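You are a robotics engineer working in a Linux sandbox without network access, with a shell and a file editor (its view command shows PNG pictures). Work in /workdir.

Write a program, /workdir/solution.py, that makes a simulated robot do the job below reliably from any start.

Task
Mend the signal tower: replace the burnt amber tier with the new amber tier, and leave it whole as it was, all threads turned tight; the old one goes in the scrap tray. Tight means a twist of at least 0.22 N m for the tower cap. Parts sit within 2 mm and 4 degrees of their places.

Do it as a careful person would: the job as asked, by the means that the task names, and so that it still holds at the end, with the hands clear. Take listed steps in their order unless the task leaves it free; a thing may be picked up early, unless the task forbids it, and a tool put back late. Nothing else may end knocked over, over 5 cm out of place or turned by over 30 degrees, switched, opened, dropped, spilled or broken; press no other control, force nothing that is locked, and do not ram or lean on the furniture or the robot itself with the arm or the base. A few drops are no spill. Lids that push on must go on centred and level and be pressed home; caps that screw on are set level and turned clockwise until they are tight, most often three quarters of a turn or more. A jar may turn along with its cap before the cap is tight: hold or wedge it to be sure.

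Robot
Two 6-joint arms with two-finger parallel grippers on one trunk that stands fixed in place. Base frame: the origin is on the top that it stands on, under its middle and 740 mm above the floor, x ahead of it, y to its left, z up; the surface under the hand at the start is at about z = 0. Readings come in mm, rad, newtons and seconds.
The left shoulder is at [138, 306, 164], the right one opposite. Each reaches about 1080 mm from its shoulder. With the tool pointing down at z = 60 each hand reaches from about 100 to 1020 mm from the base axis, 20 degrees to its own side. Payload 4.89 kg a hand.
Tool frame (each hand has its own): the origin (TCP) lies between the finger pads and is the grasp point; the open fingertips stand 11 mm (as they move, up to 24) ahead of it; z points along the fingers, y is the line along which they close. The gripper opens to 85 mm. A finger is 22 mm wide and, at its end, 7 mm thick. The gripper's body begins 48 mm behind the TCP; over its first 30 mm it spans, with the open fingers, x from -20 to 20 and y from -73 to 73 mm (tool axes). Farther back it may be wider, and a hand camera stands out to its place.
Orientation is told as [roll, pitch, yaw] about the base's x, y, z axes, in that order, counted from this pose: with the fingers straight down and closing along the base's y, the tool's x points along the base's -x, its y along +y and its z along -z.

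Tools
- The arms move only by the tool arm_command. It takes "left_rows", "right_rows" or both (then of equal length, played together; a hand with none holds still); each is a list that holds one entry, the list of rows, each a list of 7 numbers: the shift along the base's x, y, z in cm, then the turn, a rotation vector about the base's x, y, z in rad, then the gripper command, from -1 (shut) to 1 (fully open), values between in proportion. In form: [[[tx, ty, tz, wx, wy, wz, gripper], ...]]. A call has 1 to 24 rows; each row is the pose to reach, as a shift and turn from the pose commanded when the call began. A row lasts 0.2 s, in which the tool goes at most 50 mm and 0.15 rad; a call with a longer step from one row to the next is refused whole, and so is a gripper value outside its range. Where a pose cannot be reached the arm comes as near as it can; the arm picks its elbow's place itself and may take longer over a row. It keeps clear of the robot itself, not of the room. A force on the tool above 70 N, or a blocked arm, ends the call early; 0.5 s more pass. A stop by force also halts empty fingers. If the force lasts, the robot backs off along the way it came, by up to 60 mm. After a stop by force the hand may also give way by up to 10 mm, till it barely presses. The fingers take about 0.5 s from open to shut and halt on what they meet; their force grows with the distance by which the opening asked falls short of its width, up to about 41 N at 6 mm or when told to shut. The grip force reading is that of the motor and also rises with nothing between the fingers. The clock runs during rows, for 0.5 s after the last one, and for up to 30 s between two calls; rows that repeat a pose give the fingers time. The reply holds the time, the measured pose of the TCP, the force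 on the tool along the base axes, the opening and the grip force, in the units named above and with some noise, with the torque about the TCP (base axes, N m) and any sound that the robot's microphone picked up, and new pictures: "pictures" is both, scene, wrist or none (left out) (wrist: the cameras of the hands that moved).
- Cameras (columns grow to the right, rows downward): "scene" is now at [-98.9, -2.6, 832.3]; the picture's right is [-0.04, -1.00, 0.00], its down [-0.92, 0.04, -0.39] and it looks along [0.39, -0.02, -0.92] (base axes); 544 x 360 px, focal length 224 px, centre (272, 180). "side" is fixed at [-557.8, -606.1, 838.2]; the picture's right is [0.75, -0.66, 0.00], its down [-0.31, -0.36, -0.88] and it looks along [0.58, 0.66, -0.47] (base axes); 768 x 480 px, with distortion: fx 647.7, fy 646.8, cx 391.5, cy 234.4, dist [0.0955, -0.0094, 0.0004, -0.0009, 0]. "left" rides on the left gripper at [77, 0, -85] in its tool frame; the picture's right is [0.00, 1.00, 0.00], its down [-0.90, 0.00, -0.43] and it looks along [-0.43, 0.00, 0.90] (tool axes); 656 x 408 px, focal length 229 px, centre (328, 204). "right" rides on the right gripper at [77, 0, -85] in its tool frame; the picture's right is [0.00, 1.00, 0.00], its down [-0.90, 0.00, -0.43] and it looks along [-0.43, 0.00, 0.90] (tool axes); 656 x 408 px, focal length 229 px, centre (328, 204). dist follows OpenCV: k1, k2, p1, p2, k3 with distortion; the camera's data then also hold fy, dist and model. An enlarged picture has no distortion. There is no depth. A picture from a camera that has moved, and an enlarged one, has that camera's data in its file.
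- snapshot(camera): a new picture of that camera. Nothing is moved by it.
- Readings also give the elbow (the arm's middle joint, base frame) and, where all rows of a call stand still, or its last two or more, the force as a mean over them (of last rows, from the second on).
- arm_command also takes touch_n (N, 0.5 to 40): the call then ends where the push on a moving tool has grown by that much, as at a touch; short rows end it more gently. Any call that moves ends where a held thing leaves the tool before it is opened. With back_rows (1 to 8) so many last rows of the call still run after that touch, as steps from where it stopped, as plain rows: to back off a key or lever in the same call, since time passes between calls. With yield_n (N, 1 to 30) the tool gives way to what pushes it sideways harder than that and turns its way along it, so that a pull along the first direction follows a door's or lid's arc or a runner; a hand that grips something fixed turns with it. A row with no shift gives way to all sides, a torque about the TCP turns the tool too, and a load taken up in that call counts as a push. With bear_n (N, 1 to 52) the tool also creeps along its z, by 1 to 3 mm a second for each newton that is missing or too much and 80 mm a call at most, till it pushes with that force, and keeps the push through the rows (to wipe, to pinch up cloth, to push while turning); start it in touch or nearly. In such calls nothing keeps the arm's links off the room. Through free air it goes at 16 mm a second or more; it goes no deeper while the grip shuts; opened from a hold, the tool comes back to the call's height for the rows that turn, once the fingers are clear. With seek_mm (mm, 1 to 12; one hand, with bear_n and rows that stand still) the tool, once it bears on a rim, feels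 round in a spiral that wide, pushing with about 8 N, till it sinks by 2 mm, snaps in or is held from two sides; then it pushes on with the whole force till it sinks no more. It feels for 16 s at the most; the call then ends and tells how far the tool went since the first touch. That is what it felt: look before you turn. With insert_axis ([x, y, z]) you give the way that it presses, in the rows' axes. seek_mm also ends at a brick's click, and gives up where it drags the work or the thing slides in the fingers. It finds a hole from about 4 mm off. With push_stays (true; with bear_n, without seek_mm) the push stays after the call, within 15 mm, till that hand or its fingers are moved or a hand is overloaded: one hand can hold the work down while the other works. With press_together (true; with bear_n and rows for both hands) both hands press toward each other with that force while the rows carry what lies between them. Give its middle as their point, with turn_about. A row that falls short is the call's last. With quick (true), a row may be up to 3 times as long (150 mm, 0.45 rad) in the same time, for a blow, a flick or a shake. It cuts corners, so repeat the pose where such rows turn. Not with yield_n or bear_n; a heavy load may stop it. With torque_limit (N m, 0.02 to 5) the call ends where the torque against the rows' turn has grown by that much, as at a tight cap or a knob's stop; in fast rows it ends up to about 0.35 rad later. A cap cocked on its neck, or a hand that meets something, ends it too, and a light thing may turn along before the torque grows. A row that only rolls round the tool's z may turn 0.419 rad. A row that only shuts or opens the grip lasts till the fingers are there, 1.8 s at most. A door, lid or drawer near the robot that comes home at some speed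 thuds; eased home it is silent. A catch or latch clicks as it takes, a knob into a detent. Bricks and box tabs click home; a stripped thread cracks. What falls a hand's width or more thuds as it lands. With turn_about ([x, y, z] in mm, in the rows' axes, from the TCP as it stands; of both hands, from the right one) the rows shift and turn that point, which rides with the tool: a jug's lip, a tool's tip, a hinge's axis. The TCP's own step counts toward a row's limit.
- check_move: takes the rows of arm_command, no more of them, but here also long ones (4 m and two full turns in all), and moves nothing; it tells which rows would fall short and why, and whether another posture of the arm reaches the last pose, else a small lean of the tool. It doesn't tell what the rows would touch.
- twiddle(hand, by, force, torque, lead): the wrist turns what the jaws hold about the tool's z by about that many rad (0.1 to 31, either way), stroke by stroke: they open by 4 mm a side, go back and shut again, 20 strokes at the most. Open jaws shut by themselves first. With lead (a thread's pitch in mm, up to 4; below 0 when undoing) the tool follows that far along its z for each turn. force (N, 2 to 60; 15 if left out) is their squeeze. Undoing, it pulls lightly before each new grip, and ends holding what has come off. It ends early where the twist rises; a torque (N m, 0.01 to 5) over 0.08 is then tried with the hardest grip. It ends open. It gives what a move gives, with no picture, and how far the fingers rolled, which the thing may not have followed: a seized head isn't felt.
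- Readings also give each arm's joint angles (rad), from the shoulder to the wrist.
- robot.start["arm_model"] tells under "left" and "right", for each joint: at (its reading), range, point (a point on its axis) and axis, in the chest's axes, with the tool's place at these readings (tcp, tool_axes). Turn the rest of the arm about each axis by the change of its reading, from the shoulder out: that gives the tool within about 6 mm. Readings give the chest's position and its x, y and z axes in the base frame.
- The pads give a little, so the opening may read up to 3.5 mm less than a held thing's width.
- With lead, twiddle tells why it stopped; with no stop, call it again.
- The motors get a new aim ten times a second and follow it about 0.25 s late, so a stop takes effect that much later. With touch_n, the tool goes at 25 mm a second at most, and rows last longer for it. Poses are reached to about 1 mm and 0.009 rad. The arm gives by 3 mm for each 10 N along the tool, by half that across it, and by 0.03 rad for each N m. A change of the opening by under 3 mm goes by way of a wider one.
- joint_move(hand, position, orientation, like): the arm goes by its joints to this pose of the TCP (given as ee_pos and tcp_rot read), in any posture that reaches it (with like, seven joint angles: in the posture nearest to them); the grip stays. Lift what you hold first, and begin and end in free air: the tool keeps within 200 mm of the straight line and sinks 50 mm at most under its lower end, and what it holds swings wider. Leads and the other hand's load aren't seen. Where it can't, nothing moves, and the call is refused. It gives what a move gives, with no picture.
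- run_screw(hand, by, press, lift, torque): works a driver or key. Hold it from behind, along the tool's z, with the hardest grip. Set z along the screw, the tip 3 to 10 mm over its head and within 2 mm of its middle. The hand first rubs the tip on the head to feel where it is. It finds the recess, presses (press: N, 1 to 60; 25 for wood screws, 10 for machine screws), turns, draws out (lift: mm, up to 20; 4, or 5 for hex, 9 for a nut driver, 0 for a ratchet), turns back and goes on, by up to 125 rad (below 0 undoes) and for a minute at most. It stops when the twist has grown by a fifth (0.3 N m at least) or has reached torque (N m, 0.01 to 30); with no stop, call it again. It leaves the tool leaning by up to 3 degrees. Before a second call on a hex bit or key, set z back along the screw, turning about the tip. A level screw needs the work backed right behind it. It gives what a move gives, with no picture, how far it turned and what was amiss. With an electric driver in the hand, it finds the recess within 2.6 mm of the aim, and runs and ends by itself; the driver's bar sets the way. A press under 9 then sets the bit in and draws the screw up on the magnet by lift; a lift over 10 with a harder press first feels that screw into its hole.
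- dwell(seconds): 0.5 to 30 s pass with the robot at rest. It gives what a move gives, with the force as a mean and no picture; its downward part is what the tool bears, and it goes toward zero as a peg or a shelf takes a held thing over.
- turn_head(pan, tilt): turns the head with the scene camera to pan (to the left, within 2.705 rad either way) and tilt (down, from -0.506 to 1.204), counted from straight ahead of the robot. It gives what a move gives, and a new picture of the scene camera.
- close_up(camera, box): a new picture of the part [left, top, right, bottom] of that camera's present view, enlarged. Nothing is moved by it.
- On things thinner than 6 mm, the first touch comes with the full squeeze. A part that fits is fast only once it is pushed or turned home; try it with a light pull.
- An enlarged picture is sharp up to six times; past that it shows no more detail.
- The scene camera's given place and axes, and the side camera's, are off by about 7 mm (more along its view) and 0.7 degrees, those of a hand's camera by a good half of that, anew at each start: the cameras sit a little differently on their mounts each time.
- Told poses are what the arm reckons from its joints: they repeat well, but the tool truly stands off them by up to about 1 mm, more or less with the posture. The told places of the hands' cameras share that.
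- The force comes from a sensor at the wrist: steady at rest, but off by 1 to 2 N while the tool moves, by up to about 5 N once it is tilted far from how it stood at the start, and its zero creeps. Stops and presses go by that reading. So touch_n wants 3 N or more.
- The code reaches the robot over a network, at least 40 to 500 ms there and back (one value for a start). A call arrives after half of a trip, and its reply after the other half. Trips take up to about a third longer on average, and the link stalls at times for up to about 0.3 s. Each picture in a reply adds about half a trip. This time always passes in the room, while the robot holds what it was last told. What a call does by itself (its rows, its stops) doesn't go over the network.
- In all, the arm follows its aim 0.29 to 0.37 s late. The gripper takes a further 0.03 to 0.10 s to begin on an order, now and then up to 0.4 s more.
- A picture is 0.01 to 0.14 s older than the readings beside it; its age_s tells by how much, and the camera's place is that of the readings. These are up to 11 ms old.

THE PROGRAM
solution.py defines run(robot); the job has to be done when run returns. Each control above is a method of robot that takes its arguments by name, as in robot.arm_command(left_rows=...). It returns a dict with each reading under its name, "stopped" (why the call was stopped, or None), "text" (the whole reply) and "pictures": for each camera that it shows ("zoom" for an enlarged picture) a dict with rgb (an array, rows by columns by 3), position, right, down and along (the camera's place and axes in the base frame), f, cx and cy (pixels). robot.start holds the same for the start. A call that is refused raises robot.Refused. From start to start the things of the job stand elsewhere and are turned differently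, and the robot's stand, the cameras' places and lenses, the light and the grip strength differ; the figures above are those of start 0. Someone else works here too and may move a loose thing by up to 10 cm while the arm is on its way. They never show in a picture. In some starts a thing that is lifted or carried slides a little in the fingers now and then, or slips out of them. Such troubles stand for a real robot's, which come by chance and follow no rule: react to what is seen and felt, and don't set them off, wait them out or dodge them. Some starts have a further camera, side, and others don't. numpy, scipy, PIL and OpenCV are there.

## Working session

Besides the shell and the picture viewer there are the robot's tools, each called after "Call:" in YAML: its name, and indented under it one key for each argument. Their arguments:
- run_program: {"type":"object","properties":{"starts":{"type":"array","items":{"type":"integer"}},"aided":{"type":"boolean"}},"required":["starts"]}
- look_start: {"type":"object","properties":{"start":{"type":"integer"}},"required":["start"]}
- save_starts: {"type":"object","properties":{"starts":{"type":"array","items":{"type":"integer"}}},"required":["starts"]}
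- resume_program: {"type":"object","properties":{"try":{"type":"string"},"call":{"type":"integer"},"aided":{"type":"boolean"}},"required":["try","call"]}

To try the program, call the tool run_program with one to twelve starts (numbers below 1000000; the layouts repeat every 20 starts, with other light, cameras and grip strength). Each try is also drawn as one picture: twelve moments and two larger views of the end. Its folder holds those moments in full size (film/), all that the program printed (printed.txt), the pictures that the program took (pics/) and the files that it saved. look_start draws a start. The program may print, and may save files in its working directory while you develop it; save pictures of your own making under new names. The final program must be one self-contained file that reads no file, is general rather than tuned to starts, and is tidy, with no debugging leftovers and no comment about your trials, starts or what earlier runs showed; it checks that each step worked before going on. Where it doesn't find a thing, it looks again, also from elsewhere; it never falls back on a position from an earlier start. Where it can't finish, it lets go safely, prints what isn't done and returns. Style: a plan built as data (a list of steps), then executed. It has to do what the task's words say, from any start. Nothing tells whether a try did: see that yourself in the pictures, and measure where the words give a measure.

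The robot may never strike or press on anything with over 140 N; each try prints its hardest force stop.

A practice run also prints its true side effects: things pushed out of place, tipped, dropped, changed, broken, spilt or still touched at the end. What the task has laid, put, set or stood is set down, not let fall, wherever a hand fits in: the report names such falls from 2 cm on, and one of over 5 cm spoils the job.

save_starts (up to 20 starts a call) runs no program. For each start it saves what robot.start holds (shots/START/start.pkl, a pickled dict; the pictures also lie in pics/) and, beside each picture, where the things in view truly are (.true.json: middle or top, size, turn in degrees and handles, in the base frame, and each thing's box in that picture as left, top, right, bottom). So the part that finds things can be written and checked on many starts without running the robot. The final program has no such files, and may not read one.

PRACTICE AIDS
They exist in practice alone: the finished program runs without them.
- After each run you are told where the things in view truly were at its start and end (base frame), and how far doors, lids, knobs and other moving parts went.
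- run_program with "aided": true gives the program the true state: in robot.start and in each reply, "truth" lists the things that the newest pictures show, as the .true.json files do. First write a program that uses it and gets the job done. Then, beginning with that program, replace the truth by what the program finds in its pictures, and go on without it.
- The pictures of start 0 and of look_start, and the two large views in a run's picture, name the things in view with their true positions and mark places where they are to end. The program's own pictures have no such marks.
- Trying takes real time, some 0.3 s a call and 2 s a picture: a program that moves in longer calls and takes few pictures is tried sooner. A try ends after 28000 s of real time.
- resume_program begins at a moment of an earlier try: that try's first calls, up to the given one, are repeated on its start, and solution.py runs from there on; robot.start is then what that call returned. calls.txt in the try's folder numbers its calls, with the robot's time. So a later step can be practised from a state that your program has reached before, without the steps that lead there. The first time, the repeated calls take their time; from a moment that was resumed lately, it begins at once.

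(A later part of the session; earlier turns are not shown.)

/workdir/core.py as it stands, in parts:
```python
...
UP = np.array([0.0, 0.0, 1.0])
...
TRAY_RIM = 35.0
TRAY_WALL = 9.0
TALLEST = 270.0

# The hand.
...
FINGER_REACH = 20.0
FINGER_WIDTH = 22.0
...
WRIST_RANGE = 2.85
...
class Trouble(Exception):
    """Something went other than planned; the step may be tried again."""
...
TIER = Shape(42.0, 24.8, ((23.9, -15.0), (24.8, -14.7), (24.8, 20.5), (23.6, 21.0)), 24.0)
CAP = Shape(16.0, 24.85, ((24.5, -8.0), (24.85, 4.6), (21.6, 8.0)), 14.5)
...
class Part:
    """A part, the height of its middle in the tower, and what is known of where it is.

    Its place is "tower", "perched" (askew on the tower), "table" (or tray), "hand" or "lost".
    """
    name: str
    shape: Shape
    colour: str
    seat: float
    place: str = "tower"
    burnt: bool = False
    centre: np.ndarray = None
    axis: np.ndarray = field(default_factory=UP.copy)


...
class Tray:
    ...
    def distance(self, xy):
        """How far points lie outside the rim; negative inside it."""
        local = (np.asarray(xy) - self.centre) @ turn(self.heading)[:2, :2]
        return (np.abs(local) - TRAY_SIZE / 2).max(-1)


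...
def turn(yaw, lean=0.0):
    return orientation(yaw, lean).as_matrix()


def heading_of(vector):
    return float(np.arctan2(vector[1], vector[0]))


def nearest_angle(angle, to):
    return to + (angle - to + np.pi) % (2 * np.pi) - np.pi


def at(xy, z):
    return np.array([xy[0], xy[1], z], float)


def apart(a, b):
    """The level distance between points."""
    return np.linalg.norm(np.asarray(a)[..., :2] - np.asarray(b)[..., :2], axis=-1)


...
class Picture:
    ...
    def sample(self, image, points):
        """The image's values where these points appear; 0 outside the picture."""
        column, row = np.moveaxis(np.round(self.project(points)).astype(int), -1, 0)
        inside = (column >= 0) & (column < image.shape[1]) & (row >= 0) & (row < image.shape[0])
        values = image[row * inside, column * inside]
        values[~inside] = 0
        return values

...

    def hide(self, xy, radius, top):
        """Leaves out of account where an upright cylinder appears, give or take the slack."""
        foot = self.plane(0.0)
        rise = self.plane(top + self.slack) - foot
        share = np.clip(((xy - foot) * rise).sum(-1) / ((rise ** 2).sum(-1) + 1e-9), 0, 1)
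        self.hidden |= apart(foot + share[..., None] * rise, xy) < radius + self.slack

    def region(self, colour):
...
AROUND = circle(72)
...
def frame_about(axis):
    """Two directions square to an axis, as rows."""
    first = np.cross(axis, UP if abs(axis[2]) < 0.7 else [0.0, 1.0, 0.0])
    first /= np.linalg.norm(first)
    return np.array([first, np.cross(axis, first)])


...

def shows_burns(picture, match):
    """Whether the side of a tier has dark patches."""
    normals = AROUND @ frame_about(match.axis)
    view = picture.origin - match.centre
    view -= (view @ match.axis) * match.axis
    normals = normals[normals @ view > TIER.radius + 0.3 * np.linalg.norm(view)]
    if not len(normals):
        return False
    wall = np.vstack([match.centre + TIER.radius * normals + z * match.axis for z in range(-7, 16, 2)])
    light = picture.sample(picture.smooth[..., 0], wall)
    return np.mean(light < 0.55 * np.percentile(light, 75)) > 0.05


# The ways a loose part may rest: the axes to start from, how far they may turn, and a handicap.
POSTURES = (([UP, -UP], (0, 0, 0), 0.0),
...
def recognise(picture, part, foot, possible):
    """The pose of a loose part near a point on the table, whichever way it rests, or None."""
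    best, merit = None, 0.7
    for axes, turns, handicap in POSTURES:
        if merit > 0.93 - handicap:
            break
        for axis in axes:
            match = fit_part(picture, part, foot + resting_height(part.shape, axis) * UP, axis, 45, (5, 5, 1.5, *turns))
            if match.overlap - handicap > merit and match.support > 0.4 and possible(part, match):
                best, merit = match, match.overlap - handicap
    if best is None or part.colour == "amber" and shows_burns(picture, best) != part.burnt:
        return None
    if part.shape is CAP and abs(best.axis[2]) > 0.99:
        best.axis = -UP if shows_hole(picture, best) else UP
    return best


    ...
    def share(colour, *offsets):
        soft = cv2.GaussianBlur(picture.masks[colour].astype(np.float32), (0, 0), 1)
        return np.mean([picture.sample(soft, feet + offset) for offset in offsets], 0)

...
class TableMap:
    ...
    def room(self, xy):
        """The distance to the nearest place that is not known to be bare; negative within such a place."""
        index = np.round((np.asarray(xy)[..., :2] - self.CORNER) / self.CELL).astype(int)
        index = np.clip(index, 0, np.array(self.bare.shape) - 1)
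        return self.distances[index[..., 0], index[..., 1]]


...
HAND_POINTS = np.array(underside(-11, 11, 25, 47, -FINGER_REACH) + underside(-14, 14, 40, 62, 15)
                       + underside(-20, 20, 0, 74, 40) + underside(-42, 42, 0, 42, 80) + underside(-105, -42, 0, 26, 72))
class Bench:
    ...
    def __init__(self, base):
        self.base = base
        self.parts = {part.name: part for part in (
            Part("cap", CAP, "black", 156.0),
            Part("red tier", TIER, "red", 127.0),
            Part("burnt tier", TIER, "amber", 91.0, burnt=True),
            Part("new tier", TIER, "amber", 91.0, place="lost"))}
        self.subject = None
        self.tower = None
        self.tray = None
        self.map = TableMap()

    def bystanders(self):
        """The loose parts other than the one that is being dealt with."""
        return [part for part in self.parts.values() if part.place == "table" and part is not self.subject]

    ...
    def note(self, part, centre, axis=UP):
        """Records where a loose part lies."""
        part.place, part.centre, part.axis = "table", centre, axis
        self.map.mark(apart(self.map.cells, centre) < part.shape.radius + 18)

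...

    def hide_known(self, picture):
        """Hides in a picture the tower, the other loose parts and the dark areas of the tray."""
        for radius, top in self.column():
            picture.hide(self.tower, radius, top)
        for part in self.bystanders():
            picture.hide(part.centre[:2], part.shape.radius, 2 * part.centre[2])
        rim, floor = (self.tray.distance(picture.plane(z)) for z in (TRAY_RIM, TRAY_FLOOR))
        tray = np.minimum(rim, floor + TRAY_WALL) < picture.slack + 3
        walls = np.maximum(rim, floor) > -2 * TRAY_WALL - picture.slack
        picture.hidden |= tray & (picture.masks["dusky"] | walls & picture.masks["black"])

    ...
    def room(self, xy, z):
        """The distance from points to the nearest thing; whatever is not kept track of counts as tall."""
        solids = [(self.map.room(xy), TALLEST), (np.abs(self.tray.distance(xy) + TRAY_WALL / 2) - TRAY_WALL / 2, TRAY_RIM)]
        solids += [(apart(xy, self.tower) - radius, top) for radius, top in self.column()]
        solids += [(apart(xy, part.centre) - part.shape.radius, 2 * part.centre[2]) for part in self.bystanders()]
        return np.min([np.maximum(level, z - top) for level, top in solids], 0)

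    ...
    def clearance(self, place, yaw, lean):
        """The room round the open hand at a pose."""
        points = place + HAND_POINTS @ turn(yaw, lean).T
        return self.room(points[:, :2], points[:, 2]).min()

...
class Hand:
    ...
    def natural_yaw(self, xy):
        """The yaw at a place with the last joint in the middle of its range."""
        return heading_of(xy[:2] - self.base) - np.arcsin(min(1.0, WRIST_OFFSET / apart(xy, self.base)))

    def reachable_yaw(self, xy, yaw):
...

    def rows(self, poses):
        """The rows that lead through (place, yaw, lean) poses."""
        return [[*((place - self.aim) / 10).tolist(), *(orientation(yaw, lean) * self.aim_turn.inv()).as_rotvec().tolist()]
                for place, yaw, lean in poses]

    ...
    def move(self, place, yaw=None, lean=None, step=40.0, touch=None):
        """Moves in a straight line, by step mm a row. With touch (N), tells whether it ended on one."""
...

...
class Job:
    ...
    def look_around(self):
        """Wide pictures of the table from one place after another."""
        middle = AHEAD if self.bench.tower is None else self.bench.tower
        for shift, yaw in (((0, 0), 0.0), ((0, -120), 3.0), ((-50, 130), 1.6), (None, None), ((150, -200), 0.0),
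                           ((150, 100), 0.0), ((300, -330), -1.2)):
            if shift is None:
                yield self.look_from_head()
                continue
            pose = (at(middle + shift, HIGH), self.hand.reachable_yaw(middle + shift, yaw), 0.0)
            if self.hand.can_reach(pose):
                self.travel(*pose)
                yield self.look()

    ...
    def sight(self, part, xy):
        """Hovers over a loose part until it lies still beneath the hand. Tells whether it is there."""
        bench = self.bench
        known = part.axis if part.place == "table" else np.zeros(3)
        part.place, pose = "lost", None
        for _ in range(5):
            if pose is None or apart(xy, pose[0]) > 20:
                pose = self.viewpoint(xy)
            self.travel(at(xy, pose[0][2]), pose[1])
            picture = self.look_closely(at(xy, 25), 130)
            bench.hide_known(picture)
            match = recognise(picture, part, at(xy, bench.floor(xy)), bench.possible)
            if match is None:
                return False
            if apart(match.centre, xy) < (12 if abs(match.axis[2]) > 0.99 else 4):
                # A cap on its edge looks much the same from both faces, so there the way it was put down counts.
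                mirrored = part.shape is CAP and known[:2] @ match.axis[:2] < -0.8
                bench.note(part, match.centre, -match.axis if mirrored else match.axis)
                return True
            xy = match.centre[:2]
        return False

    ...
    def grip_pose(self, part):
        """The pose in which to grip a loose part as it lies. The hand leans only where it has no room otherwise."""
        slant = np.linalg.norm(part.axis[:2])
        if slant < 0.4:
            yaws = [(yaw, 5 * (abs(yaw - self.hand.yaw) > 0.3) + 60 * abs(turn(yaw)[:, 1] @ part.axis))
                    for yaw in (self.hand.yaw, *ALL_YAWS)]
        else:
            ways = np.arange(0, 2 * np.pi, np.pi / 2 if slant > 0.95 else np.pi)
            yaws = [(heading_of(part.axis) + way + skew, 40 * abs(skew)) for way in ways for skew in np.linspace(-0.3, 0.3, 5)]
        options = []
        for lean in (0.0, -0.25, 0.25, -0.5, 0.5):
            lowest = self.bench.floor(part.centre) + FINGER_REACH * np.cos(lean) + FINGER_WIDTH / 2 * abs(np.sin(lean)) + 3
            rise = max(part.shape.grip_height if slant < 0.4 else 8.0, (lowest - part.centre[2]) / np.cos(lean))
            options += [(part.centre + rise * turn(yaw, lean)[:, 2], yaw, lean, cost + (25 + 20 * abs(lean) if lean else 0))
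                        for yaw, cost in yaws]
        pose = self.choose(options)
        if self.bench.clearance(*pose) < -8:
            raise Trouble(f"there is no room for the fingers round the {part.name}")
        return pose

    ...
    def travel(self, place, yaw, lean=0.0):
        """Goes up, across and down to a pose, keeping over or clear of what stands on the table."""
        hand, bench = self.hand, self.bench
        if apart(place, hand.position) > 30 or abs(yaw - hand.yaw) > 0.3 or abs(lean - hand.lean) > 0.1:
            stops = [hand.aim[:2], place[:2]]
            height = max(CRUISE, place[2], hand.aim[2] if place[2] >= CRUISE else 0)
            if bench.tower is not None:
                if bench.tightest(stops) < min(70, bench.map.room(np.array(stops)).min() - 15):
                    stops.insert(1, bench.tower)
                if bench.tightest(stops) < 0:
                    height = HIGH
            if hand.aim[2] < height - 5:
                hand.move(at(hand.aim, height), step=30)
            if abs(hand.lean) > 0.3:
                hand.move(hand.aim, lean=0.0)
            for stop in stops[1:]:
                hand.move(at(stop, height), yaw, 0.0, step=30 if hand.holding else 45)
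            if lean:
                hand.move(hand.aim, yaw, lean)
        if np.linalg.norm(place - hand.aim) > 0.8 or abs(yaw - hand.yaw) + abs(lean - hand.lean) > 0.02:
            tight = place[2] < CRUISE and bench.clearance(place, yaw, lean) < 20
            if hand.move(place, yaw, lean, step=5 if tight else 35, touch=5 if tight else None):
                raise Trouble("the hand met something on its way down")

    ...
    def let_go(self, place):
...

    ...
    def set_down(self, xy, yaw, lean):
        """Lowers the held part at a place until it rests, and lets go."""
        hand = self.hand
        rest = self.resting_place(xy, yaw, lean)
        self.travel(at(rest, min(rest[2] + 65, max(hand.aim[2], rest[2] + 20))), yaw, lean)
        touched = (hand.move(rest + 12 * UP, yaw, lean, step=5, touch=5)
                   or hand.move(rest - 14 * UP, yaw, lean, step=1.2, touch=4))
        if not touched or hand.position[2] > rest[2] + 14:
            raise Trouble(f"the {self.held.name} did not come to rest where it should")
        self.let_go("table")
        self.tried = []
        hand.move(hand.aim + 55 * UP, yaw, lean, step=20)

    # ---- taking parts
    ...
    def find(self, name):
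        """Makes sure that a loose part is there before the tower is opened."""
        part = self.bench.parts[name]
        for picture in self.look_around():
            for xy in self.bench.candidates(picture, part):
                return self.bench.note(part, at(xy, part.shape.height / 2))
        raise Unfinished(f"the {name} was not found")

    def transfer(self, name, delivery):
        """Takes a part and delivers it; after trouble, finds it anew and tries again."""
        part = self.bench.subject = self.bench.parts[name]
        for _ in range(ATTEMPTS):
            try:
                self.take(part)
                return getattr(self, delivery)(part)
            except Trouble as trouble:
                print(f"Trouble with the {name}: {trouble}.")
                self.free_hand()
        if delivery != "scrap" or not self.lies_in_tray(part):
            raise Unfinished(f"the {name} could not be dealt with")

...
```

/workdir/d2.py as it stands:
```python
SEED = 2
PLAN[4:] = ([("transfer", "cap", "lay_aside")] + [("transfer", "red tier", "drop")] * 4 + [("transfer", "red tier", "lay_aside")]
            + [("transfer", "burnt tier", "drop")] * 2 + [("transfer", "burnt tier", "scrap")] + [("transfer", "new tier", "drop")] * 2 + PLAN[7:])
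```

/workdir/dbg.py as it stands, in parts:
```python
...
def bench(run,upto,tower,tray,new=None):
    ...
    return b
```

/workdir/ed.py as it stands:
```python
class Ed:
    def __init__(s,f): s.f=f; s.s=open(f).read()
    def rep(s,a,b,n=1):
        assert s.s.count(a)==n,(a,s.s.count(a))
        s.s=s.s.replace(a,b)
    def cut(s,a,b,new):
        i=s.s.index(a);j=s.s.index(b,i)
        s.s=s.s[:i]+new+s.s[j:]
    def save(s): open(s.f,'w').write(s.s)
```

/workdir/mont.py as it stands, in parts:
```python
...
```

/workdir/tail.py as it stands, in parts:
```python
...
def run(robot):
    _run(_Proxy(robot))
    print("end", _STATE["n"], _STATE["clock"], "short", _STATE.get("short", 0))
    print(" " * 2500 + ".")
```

View /workdir/m.png

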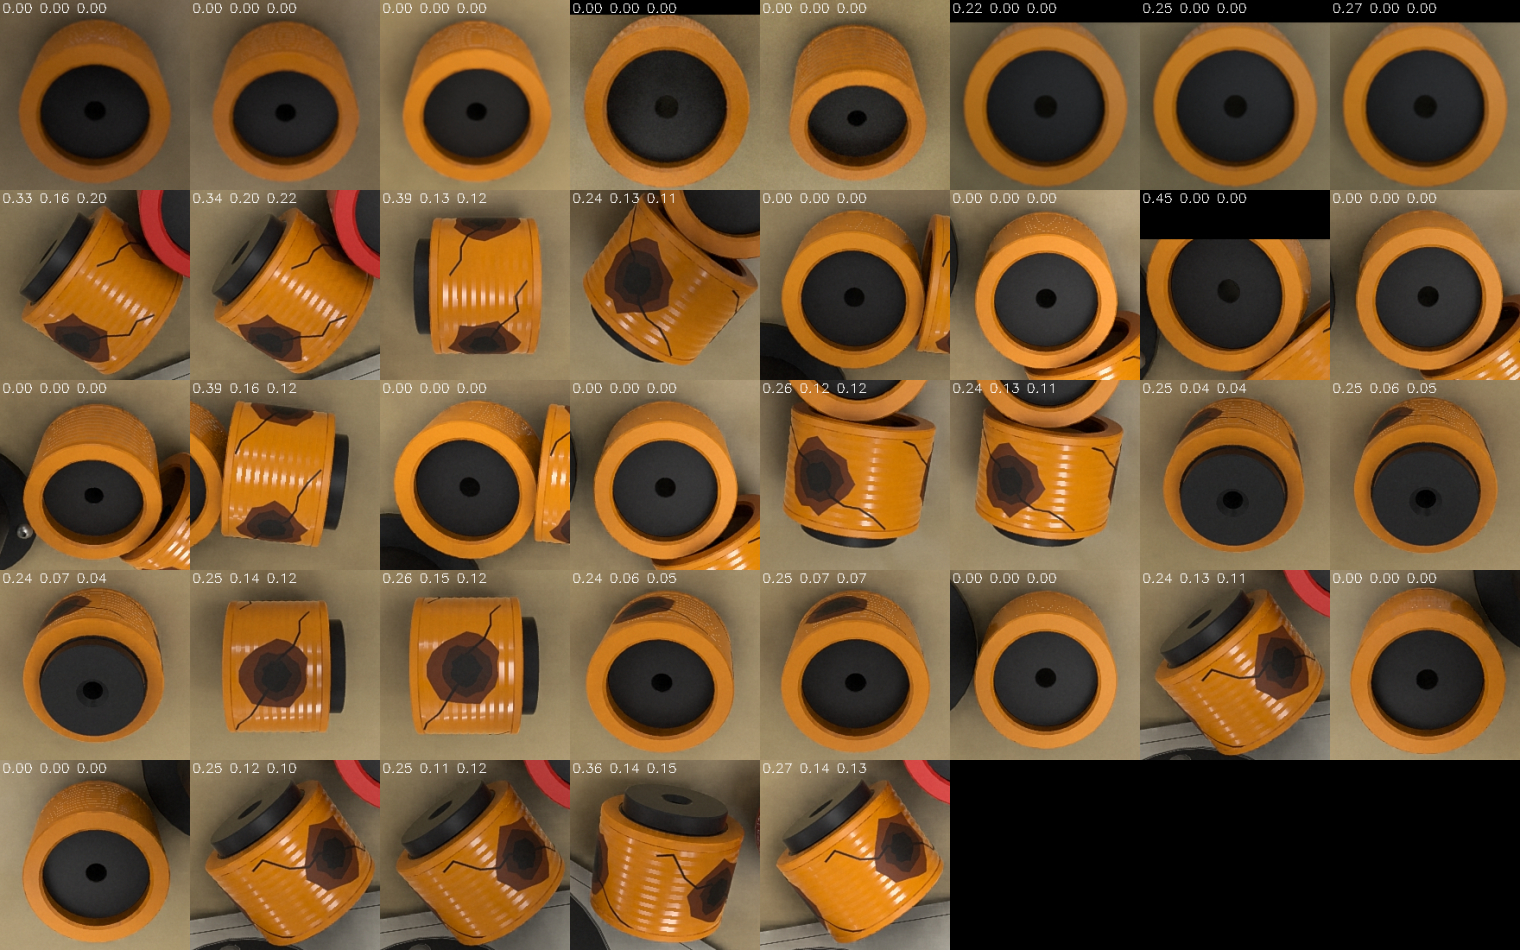

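```bash
cd /workdir && cat > t4.py <<'E'
from dbg import *
b=bench('017_start0',90,(275.4,149.8),(278,-91),new=(204.9,266.7))
b.note(b.parts['cap'],np.array([425,-20,8.]))
part=b.subject=b.parts['red tier']; b.note(part,np.array([317.5,119,25.1]),np.array([.28,.96,0]))
ways = np.arange(0, 2 * np.pi, np.pi / 2)
for lean in (0,-.25,.25,-.5,.5,-.75,.75):
    lowest = FINGER_REACH * np.cos(lean) + FINGER_WIDTH / 2 * abs(np.sin(lean)) + 3
    rise = max(8.0, (lowest - part.centre[2]) / np.cos(lean))
    row=[]
    for way in ways:
        for skew in (-.3,0,.3):
            yaw=heading_of(part.axis)+way+skew
            place=part.centre + rise * turn(yaw, lean)[:, 2]
            pts=place + HAND_POINTS @ turn(yaw, lean).T
            r=b.room(pts[:,:2],pts[:,2]); k=r.argmin()
            row.append('%4.0f(%3.0f)'%(r[k],HAND_POINTS[k][2]))
    print('%5.2f'%lean,' '.join(row))
v=np.clip(b.map.distances*2+128,0,255).astype(np.uint8)[40:170,130:260][::-1,::-1]
cv2.imwrite('v1.png',cv2.resize(v,None,fx=3,fy=3,interpolation=0))
E
python3 t4.py; ls runs/017_start0/pics | grep png | sed -n 16,30p | tr '\n' ' '
```

```text
 0.00  -21( 15)  -25( 40)  -36( 40)  -33( 40)  -30( 72)  -53( 72)  -57( 72)  -30( 72)  -36( 40)  -33( 40)  -21( 80)  -16( 80)
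-0.25  -20( 40)  -20(-20)  -32( 40)  -40( 40)  -36( 80)  -55( 72)  -64( 72)  -35( 40)  -38( 40)  -25( 40)  -13( 72)  -14( 40)
 0.25  -33( 80)  -35( 40)  -38( 40)  -25( 40)  -30( 72)  -47( 72)  -44( 72)  -27( 72)  -32( 40)  -40( 40)  -36( 80)  -33( 80)
-0.50  -22( 15)  -22(-20)  -20( 15)  -43( 40)  -40( 80)  -57( 72)  -67( 72)  -42( 80)  -43( 40)  -18( 40)  -16( 80)  -21( 40)
 0.50  -47( 80)  -42( 80)  -43( 40)  -18( 40)  -18( 72)  -21( 40)  -22( 15)  -22(-20)  -20( 15)  -43( 40)  -40( 80)  -47( 80)
-0.75  -19(-20)  -22(-20)  -18( 15)  -49( 40)  -45( 80)  -60( 80)  -68( 72)  -47( 40)  -47( 40)  -19( 40)  -23( 40)  -21( 40)
 0.75  -60( 80)  -47( 40)  -47( 40)  -19( 40)  -23( 40)  -21( 40)  -19(-20)  -22(-20)  -18( 15)  -49( 40)  -45( 80)  -60( 80)
097_zoom.png 099_zoom.png 106_zoom.png 112_zoom.png 118_zoom.png 125_zoom.png 131_zoom.png 137_zoom.png 144_zoom.png 
```

```bash
cd /workdir && P=runs/017_start0/pics; python3 mont.py m.png 3 520 v1.png $P/099_zoom.png $(ls $P/*right.png | tail -1) runs/017_start0/film/$(ls runs/017_start0/film | tail -1); ls runs/017_start0/film
```

```text
00_0s.png
01_13s.png
02_21s.png
03_38s.png
04_120s.png
05_147s.png
06_166s.png
07_185s.png
08_207s.png
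09_235s.png
10_262s.png
11_285s.png
```

View /workdir/m.png

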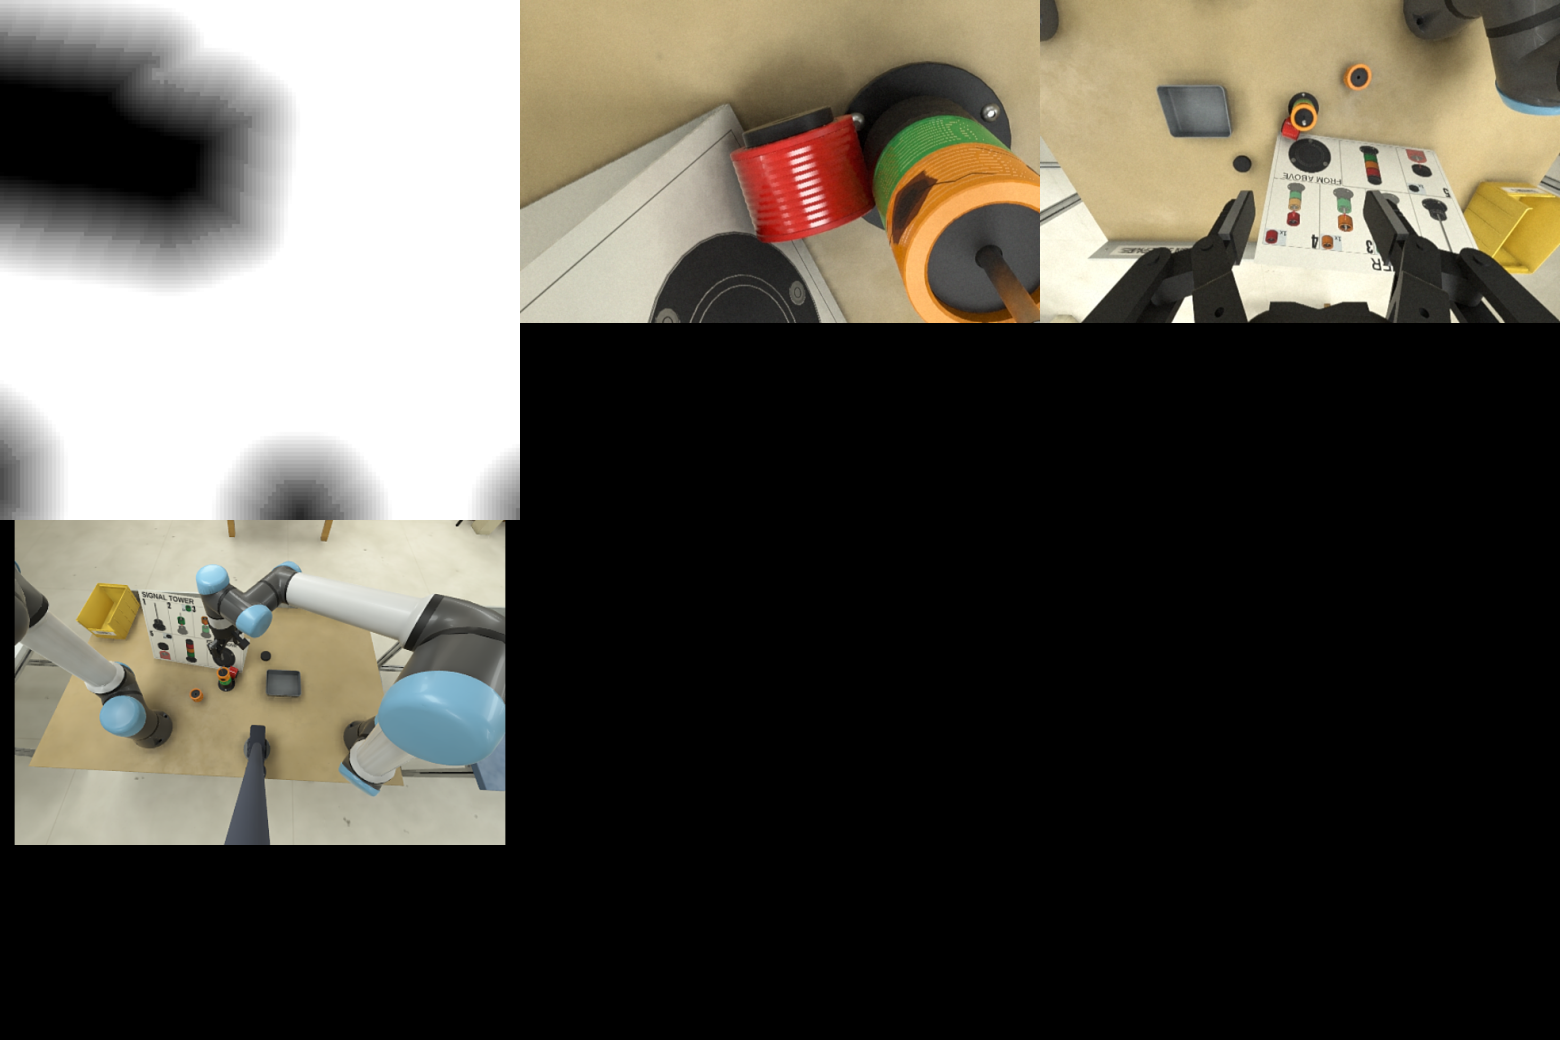

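```bash
cd /workdir && cp core.py core_v3.py && cat > e1.py <<'E'
from ed import Ed
e=Ed('core.py')
e.rep('''    burnt: bool = False
''','')
e.rep('Part("burnt tier", TIER, "amber", 91.0, burnt=True)','Part("burnt tier", TIER, "amber", 91.0)')
e.cut('def shows_burns','# The ways a loose part','''def shows_burns(picture, match):
    """Whether the side of a tier has patches that are dark and have lost their colour."""
    normals = AROUND @ frame_about(match.axis)
    view = picture.origin - match.centre
    view -= (view @ match.axis) * match.axis
    normals = normals[normals @ view > min(TIER.radius + 0.12 * np.linalg.norm(view), 0.9 * np.linalg.norm(view))]
    wall = np.vstack([match.centre + TIER.radius * normals + z * match.axis for z in range(-7, 16, 2)])
    light = picture.sample(picture.smooth[..., 0], wall)
    dark = (light > 0) & (light < 0.55 * np.percentile(light, 75))
    return np.mean(dark & ~picture.sample(picture.masks["amber"], wall)) > 0.1


''')
e.rep('best, merit = None, 0.7\n','best, merit = None, 0.7 if part.shape is CAP else 0.55\n')
e.rep('''    if best is None or part.colour == "amber" and shows_burns(picture, best) != part.burnt:
        return None
    if part.shape is CAP and abs''','''    if best is not None and part.shape is CAP and abs''')
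e.rep('''    def hide(self, xy, radius, top):
        """Leaves out of account where an upright cylinder appears, give or take the slack."""''','''    def hide(self, xy, radius, top, but=None):
        """Leaves out of account where an upright cylinder appears, give or take the slack, but for one colour."""''')
e.rep('''        self.hidden |= apart(foot + share[..., None] * rise, xy) < radius + self.slack
''','''        area = apart(foot + share[..., None] * rise, xy) < radius + self.slack
        self.hidden |= area & ~self.masks[but] if but else area
''')
e.rep('''        for part in self.bystanders():
            picture.hide(part.centre[:2], part.shape.radius, 2 * part.centre[2])
''','''        sought = self.subject.colour
        for part in self.bystanders():
            picture.hide(part.centre[:2], part.shape.radius, 2 * part.centre[2], sought not in ("black", part.colour) and sought)
''')
e.rep('''    def hide_known(self, picture):''','''    def identify(self, part, picture, match):
        """The part that was found in looking for one: the amber tiers differ only in their burns."""
        if part.colour != "amber":
            return part
        return self.parts["burnt tier" if shows_burns(picture, match) else "new tier"]

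    def hide_known(self, picture):''')
e.rep('''                bench.note(part, match.centre, -match.axis if mirrored else match.axis)
                return True
''','''                bench.note(bench.identify(part, picture, match), match.centre, -match.axis if mirrored else match.axis)
                return part.place == "table"
''')
e.rep('''        part = self.bench.parts[name]
        for picture in self.look_around():''','''        part = self.bench.subject = self.bench.parts[name]
        for picture in self.look_around():''')
# unknown things taper
e.rep('''        """The distance from points to the nearest thing; whatever is not kept track of counts as tall."""
        solids = [(self.map.room(xy), TALLEST), (np.abs(self.tray.distance(xy) + TRAY_WALL / 2) - TRAY_WALL / 2, TRAY_RIM)]
''','''        """The distance from points to the nearest thing; whatever is not kept track of counts as tall and tapering."""
        solids = [(self.map.room(xy) + TAPER * np.clip(z, 0, 120), TALLEST),
                  (np.abs(self.tray.distance(xy) + TRAY_WALL / 2) - TRAY_WALL / 2, TRAY_RIM)]
''')
e.rep('TALLEST = 270.0\n','TALLEST, TAPER = 270.0, 0.2\n')
e.rep('if self.bench.clearance(*pose) < -8:','if self.bench.clearance(*pose) < -20:')
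# grips on lying parts
e.rep('''            yaws = [(heading_of(part.axis) + way + skew, 40 * abs(skew)) for way in ways for skew in np.linspace(-0.3, 0.3, 5)]
''','''            yaws = [(heading_of(part.axis) + way + skew, 40 * abs(skew) + 15 * abs(np.sin(way)) * (part.shape is TIER))
                    for way in ways for skew in np.linspace(-0.3, 0.3, 5)]
''')
e.rep('part.shape.grip_height if slant < 0.4 else 8.0','part.shape.grip_height if slant < 0.4 else 2.0')
e.rep('hand.move(at(stop, height), yaw, 0.0, step','hand.move(at(stop, height), hand.reachable_yaw(stop, yaw), 0.0, step')
e.rep('''        touched = (hand.move(rest + 12 * UP, yaw, lean, step=5, touch=5)
                   or hand.move(rest - 14 * UP, yaw, lean, step=1.2, touch=4))
        if not touched or hand.position[2] > rest[2] + 14:
            raise Trouble(f"the {self.held.name} did not come to rest where it should")
''','''        touched = (hand.move(rest + 12 * UP, yaw, lean, step=5, touch=5)
                   or hand.move(at(rest, min(rest[2] - 14, 15)), yaw, lean, step=1.2, touch=4))
        if not touched or hand.position[2] > rest[2] + 14:
            # Either something is in the way or the part has slid; the same height at another place means the latter.
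            self.offset = self.offset + hand.rotation.inv().apply((rest[2] - hand.position[2]) * UP)
            self.tried.append((hand.position, yaw, lean))
            raise Trouble(f"the {self.held.name} did not come to rest where it should")
''')
e.save()
E
python3 e1.py && python3 t4.py && grep -n "reachable_yaw" core.py | head -20
```

```text
 0.00  -21( 15)  -21( 40)  -21( 40)  -18( 40)   -9( 72)  -32( 72)  -36( 72)  -21( 40)  -21( 40)  -18( 40)   -7( 72)   -7( 72)
-0.25  -20( 40)  -20(-20)  -17( 40)  -27( 40)  -18( 40)  -40( 72)  -49( 72)  -23( 15)  -25( 40)  -16( 72)  -13( 72)  -14( 40)
 0.25  -22( 15)  -23( 15)  -25( 40)  -12( 80)  -11( 80)  -23( 72)  -20( 40)  -20(-20)  -17( 40)  -27( 40)  -18( 40)  -13( 80)
-0.50  -22( 15)  -22(-20)  -10( 15)  -31( 40)  -24( 40)  -48( 72)  -58( 72)  -28( 40)  -31( 40)  -16( 80)  -16( 80)  -21( 40)
 0.50  -31( 80)  -28( 40)  -31( 40)  -16( 80)  -16( 80)  -21( 40)  -22( 15)  -22(-20)  -10( 15)  -31( 40)  -24( 40)  -31( 80)
-0.75  -19(-20)  -22(-20)   -9(-20)  -40( 40)  -35( 40)  -55( 72)  -65( 72)  -38( 40)  -38( 40)  -19( 40)  -23( 40)  -21( 40)
 0.75  -48( 80)  -38( 40)  -38( 40)  -19( 40)  -23( 40)  -21( 40)  -19(-20)  -22(-20)   -9(-20)  -40( 40)  -35( 40)  -48( 80)
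654:    def reachable_yaw(self, xy, yaw):
796:            pose = (at(middle + shift, HIGH), self.hand.reachable_yaw(middle + shift, yaw), 0.0)
963:            if self.can_lean(xy, self.hand.reachable_yaw(xy, yaw)):
992:                hand.move(at(stop, height), hand.reachable_yaw(stop, yaw), 0.0, step=30 if hand.holding else 45)
1112:        self.set_down(spot, hand.reachable_yaw(spot, heading + (hand.yaw - heading_of(axis) if axis[2] > -0.7 else 0)), lean)
1120:        yaw = hand.reachable_yaw(xy, heading_of(part.axis) if abs(part.axis[2]) < 0.7 else heading)
1150:            yaw = self.hand.reachable_yaw(last, nearest_angle(2 * bench.tray.heading + np.pi, 0.0) / 2)
1162:            self.travel(at(bench.tray.centre + shift, z), self.hand.reachable_yaw(bench.tray.centre, 0.0))
```

```bash
cd /workdir && cat > e2.py <<'E'
from ed import Ed
e=Ed('core.py')
e.cut('    def reachable_yaw(self, xy, yaw):','    def rows(self, poses):','''    def limited_yaw(self, xy, yaw):
        natural = self.natural_yaw(xy)
        return float(np.clip(yaw, natural - WRIST_RANGE, natural + WRIST_RANGE))

    def reachable_yaw(self, xy, yaw):
        return self.limited_yaw(xy, nearest_angle(yaw, self.natural_yaw(xy)))

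''')
e.rep('hand.move(at(stop, height), hand.reachable_yaw(stop, yaw)','hand.move(at(stop, height), hand.limited_yaw(stop, yaw)')
e.cut('        if not touched or hand.position[2] > rest[2] + 14:','        self.let_go("table")','''        # An early touch is put down to the part having slid. If it was an obstacle, the next place will show that.
        early = hand.position[2] - rest[2]
        self.offset = self.offset - hand.rotation.inv().apply(early * UP)
        if not touched or early > 14:
            self.tried.append((hand.position, yaw, lean))
            raise Trouble(f"the {self.held.name} did not come to rest where it should")
''')
e.save()
e=Ed('inject.py'); e.rep('self.tower','self.bench.tower'); e.save()
e=Ed('tail.py'); e.rep('''    print(" " * 2500 + ".")\n''',''); e.save()
E
python3 e2.py && cat core.py tail.py scen.py d2.py > solution.py && python3 -c "import solution"
```

```text
(no output)
```

Call:
run_program:
  starts: [0,2]
  aided: true

```text
start 0: the program ran to its end; ended at 1816 s after 1042 calls; force stops 0; side effects: none; picture: runs/018_start0/film.png
truly, at the start (base frame, mm): green tier middle [275.0, 150.0, 55.0], turned -90.0 degrees; new amber tier middle [205.0, 266.0, 21.0], turned -96.0 degrees; red tier middle [275.0, 150.0, 127.0], turned -90.0 degrees; tower cap middle [275.0, 150.0, 156.0], turned -90.0 degrees; burnt amber tier middle [275.0, 150.0, 91.0], turned -90.0 degrees; scrap tray top [280.0, -100.0, 4.0], turned -90.0 degrees; parts bin middle [600.0, 740.0, 63.0], turned -92.0 degrees; leaflet middle [451.0, 282.0, 133.0], turned -98.0 degrees; scrap tray middle [280.0, -100.0, 18.0], turned -90.0 degrees
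truly, at the end (base frame, mm): green tier middle [275.0, 150.0, 55.0], turned -87.0 degrees; new amber tier middle [276.0, 150.0, 91.0], turned -154.0 degrees; red tier middle [275.0, 150.0, 127.0], turned 176.0 degrees; tower cap middle [275.0, 150.0, 156.0], turned 88.0 degrees; burnt amber tier middle [279.0, -109.0, 25.0], turned -89.0 degrees; scrap tray top [279.0, -110.0, 4.0], turned -90.0 degrees; scrap tray middle [279.0, -110.0, 18.0], turned -90.0 degrees
ch as was asked; the commanded pose now lies on the row's line, as far along as the tool got
  [980 t1615] on_tower new tier -> Match([275.9 149.9  91.3] ax [  0.   0. 100.] ov 0.86 sup 1.60) ([276.0, 150.0, 91.0], 0)
[980 t1615] transfer red tier stack
  [985 t1622] sight red tier [204.9  55. ] -> True (array([205.1,  54.7,  21. ]), array([  0.,   0., 100.]), 'z 100 yaw 0.00', ([205.0, 55.0, 21.0], 0))
  [986 t1622] grasp red tier [array([205.1,  54.7,  45. ]), np.float64(0.0), 0.0] 49.600
  [992 t1634] measure_hold red tier -> None ('off', array([ -0.5,  -0.5, -24.3]), 'lean 0.00', 'at', array([282.2, 194.1, 188.7]), ([281.0, 194.0, 189.0], 0))
  [993 t1637] lower_on_rod red tier 127.000 0.000
      #996 arm_command [275.9 150.  151. ] F [0.7, 0.3, 0.4] gap 49.1 stopped in row 14 (right hand): the force on the tool changed by as much as was asked; the commanded pose now lies on the row's line, as far along as the tool got
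  [1003 t1658] on_tower red tier -> Match([275.8 150.  127.4] ax [  0.  -1. 100.] ov 0.94 sup 1.73) ([275.0, 150.0, 127.0], 0)
[1003 t1658] transfer cap screw_on
  [1009 t1667] sight cap [424.9 -20. ] -> True (array([425.3, -20.1,   8.1]), array([  0.,   0., 100.]), 'z 100 yaw -0.00', ([425.0, -20.0, 8.0], 0))
  [1010 t1667] grasp cap [array([425.3, -20.1,  23. ]), np.float64(0.0), 0.0] 49.700
  [1018 t1683] measure_hold cap -> None ('off', array([ -0.6,   0.5, -14.3]), 'lean 0.00', 'at', array([301.4, 112.9, 176.4]), ([301.0, 113.0, 176.0], 1))
  [1019 t1686] lower_on_rod cap 159.000 0.000
      #1020 arm_command [276.  149.9 174.3] F [0.5, 0.4, 0.9] gap 49.1 stopped in row 20 (right hand): the force on the tool changed by as much as was asked; the commanded pose now lies on the row's line, as far along as the tool got
      #1025 twiddle [275.2 150.2 173. ] F [0.6, 0.4, 0.1] gap 72.9 fingers rolled: 15.708 | strokes: 6
      #1026 twiddle [275.7 150.1 173.1] F [-0.5, 1.2, 0.3] gap 72.0 fingers rolled: 1.763 | strokes: 3 | stopped: the twist at the wrist rose to the torque asked for
  [1033 t1802] prove_twist cap -> 0.410 
  [1038 t1810] on_tower cap -> Match([275.1 149.6 156.3] ax [  1.  -0. 100.] ov 0.91 sup 0.79) ([275.0, 150.0, 156.0], 0)
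The cap bears a twist of 0.41 N m.
[1038 t1810] inspect 
  [1041 t1814] lies_in_tray burnt tier -> True (Tray(centre=array([ 278.4, -109.1]), heading=np.float64(1.5618426460519956)), ([279.0, -109.0, 25.0], 0))
The tower is mended and the burnt tier is in the scrap tray.
end 1042 1815.8 short 126

start 2: the program ran to its end; ended at 832 s after 356 calls; force stops 0; side effects: st red on the floor; picture: runs/018_start2/film.png
truly, at the start (base frame, mm): green tier middle [225.0, 0.0, 55.0], turned -90.0 degrees; new amber tier middle [236.0, 89.0, 21.0], turned -57.0 degrees; red tier middle [225.0, 0.0, 127.0], turned -90.0 degrees; tower cap middle [225.0, 0.0, 156.0], turned -90.0 degrees; burnt amber tier middle [225.0, 0.0, 91.0], turned -90.0 degrees; scrap tray top [230.0, -250.0, 4.0], turned -90.0 degrees; leaflet middle [501.0, 150.0, 133.0], turned -81.0 degrees
truly, at the end (base frame, mm): green tier middle [225.0, 0.0, 55.0], turned -90.0 degrees; new amber tier middle [240.0, 59.0, 24.0], turned 37.0 degrees; red tier middle [-3581.0, -696.0, -715.0], turned -179.0 degrees; tower cap middle [335.0, -79.0, 8.0], turned 119.0 degrees; burnt amber tier middle [224.0, 0.0, 91.0], turned -89.0 degrees; scrap tray top [230.0, -250.0, 4.0], turned -90.0 degrees
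.5  17.5 219.4] F [0.0, 1.2, 0.3] gap 72.9 heard: thud, thud
  [120 t359] free_hand 
=== DROPPED red tier r 41 z 220 lean -0.54 -> ([-2847.0, -717.0, -715.0], 90) radial 3156
[123 t362] transfer red tier drop
  [127 t369] on_tower red tier -> None ([-3581.0, -696.0, -715.0], 90)
  [147 t410] sight red tier [392.8 282.8] -> False (array([268.3,  28.7, 198.6]), array([-20., -47.,  86.]), 'z 100 yaw 0.26', ([-3581.0, -696.0, -715.0], 90))
Trouble with the red tier: the red tier is nowhere to be seen.
  [155 t427] free_hand 
  [159 t436] on_tower red tier -> None ([-3581.0, -696.0, -715.0], 90)
  [172 t467] sight red tier [391.6 285. ] -> False (array([268.3,  28.7, 198.6]), array([-20., -47.,  86.]), 'z 100 yaw 0.26', ([-3581.0, -696.0, -715.0], 90))
  [184 t492] sight red tier [392.3 285.4] -> False (array([268.3,  28.7, 198.6]), array([-20., -47.,  86.]), 'z 185 yaw 0.26', ([-3581.0, -696.0, -715.0], 90))
Trouble with the red tier: the red tier is nowhere to be seen.
  [192 t508] free_hand 
  [196 t518] on_tower red tier -> None ([-3581.0, -696.0, -715.0], 90)
  [216 t559] sight red tier [392.1 284.4] -> False (array([268.3,  28.7, 198.6]), array([-20., -47.,  86.]), 'z 100 yaw 0.26', ([-3581.0, -696.0, -715.0], 90))
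Trouble with the red tier: the red tier is nowhere to be seen.
  [224 t575] free_hand 
  [228 t584] on_tower red tier -> None ([-3581.0, -696.0, -715.0], 90)
Trouble with the red tier: the red tier is nowhere to be seen.
  [250 t626] free_hand 
  [254 t635] on_tower red tier -> None ([-3581.0, -696.0, -715.0], 90)
Trouble with the red tier: the red tier is nowhere to be seen.
  [276 t676] free_hand 
  [280 t685] on_tower red tier -> None ([-3581.0, -696.0, -715.0], 90)
Trouble with the red tier: the red tier is nowhere to be seen.
  [302 t727] free_hand 
  [306 t736] on_tower red tier -> None ([-3581.0, -696.0, -715.0], 90)
Trouble with the red tier: the red tier is nowhere to be seen.
  [328 t777] free_hand 
  [332 t786] on_tower red tier -> None ([-3581.0, -696.0, -715.0], 90)
Trouble with the red tier: the red tier is nowhere to be seen.
  [354 t827] free_hand 
Stopped: the red tier could not be dealt with.
Not done: transfer red tier drop; transfer red tier drop; transfer red tier lay_aside; transfer burnt tier drop; transfer burnt tier drop; transfer burnt tier scrap; transfer new tier drop; transfer new tier drop; transfer new tier stack; transfer red tier stack; transfer cap screw_on; inspect.
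[355 t830] free_hand 
end 356 831.4 short 2
```

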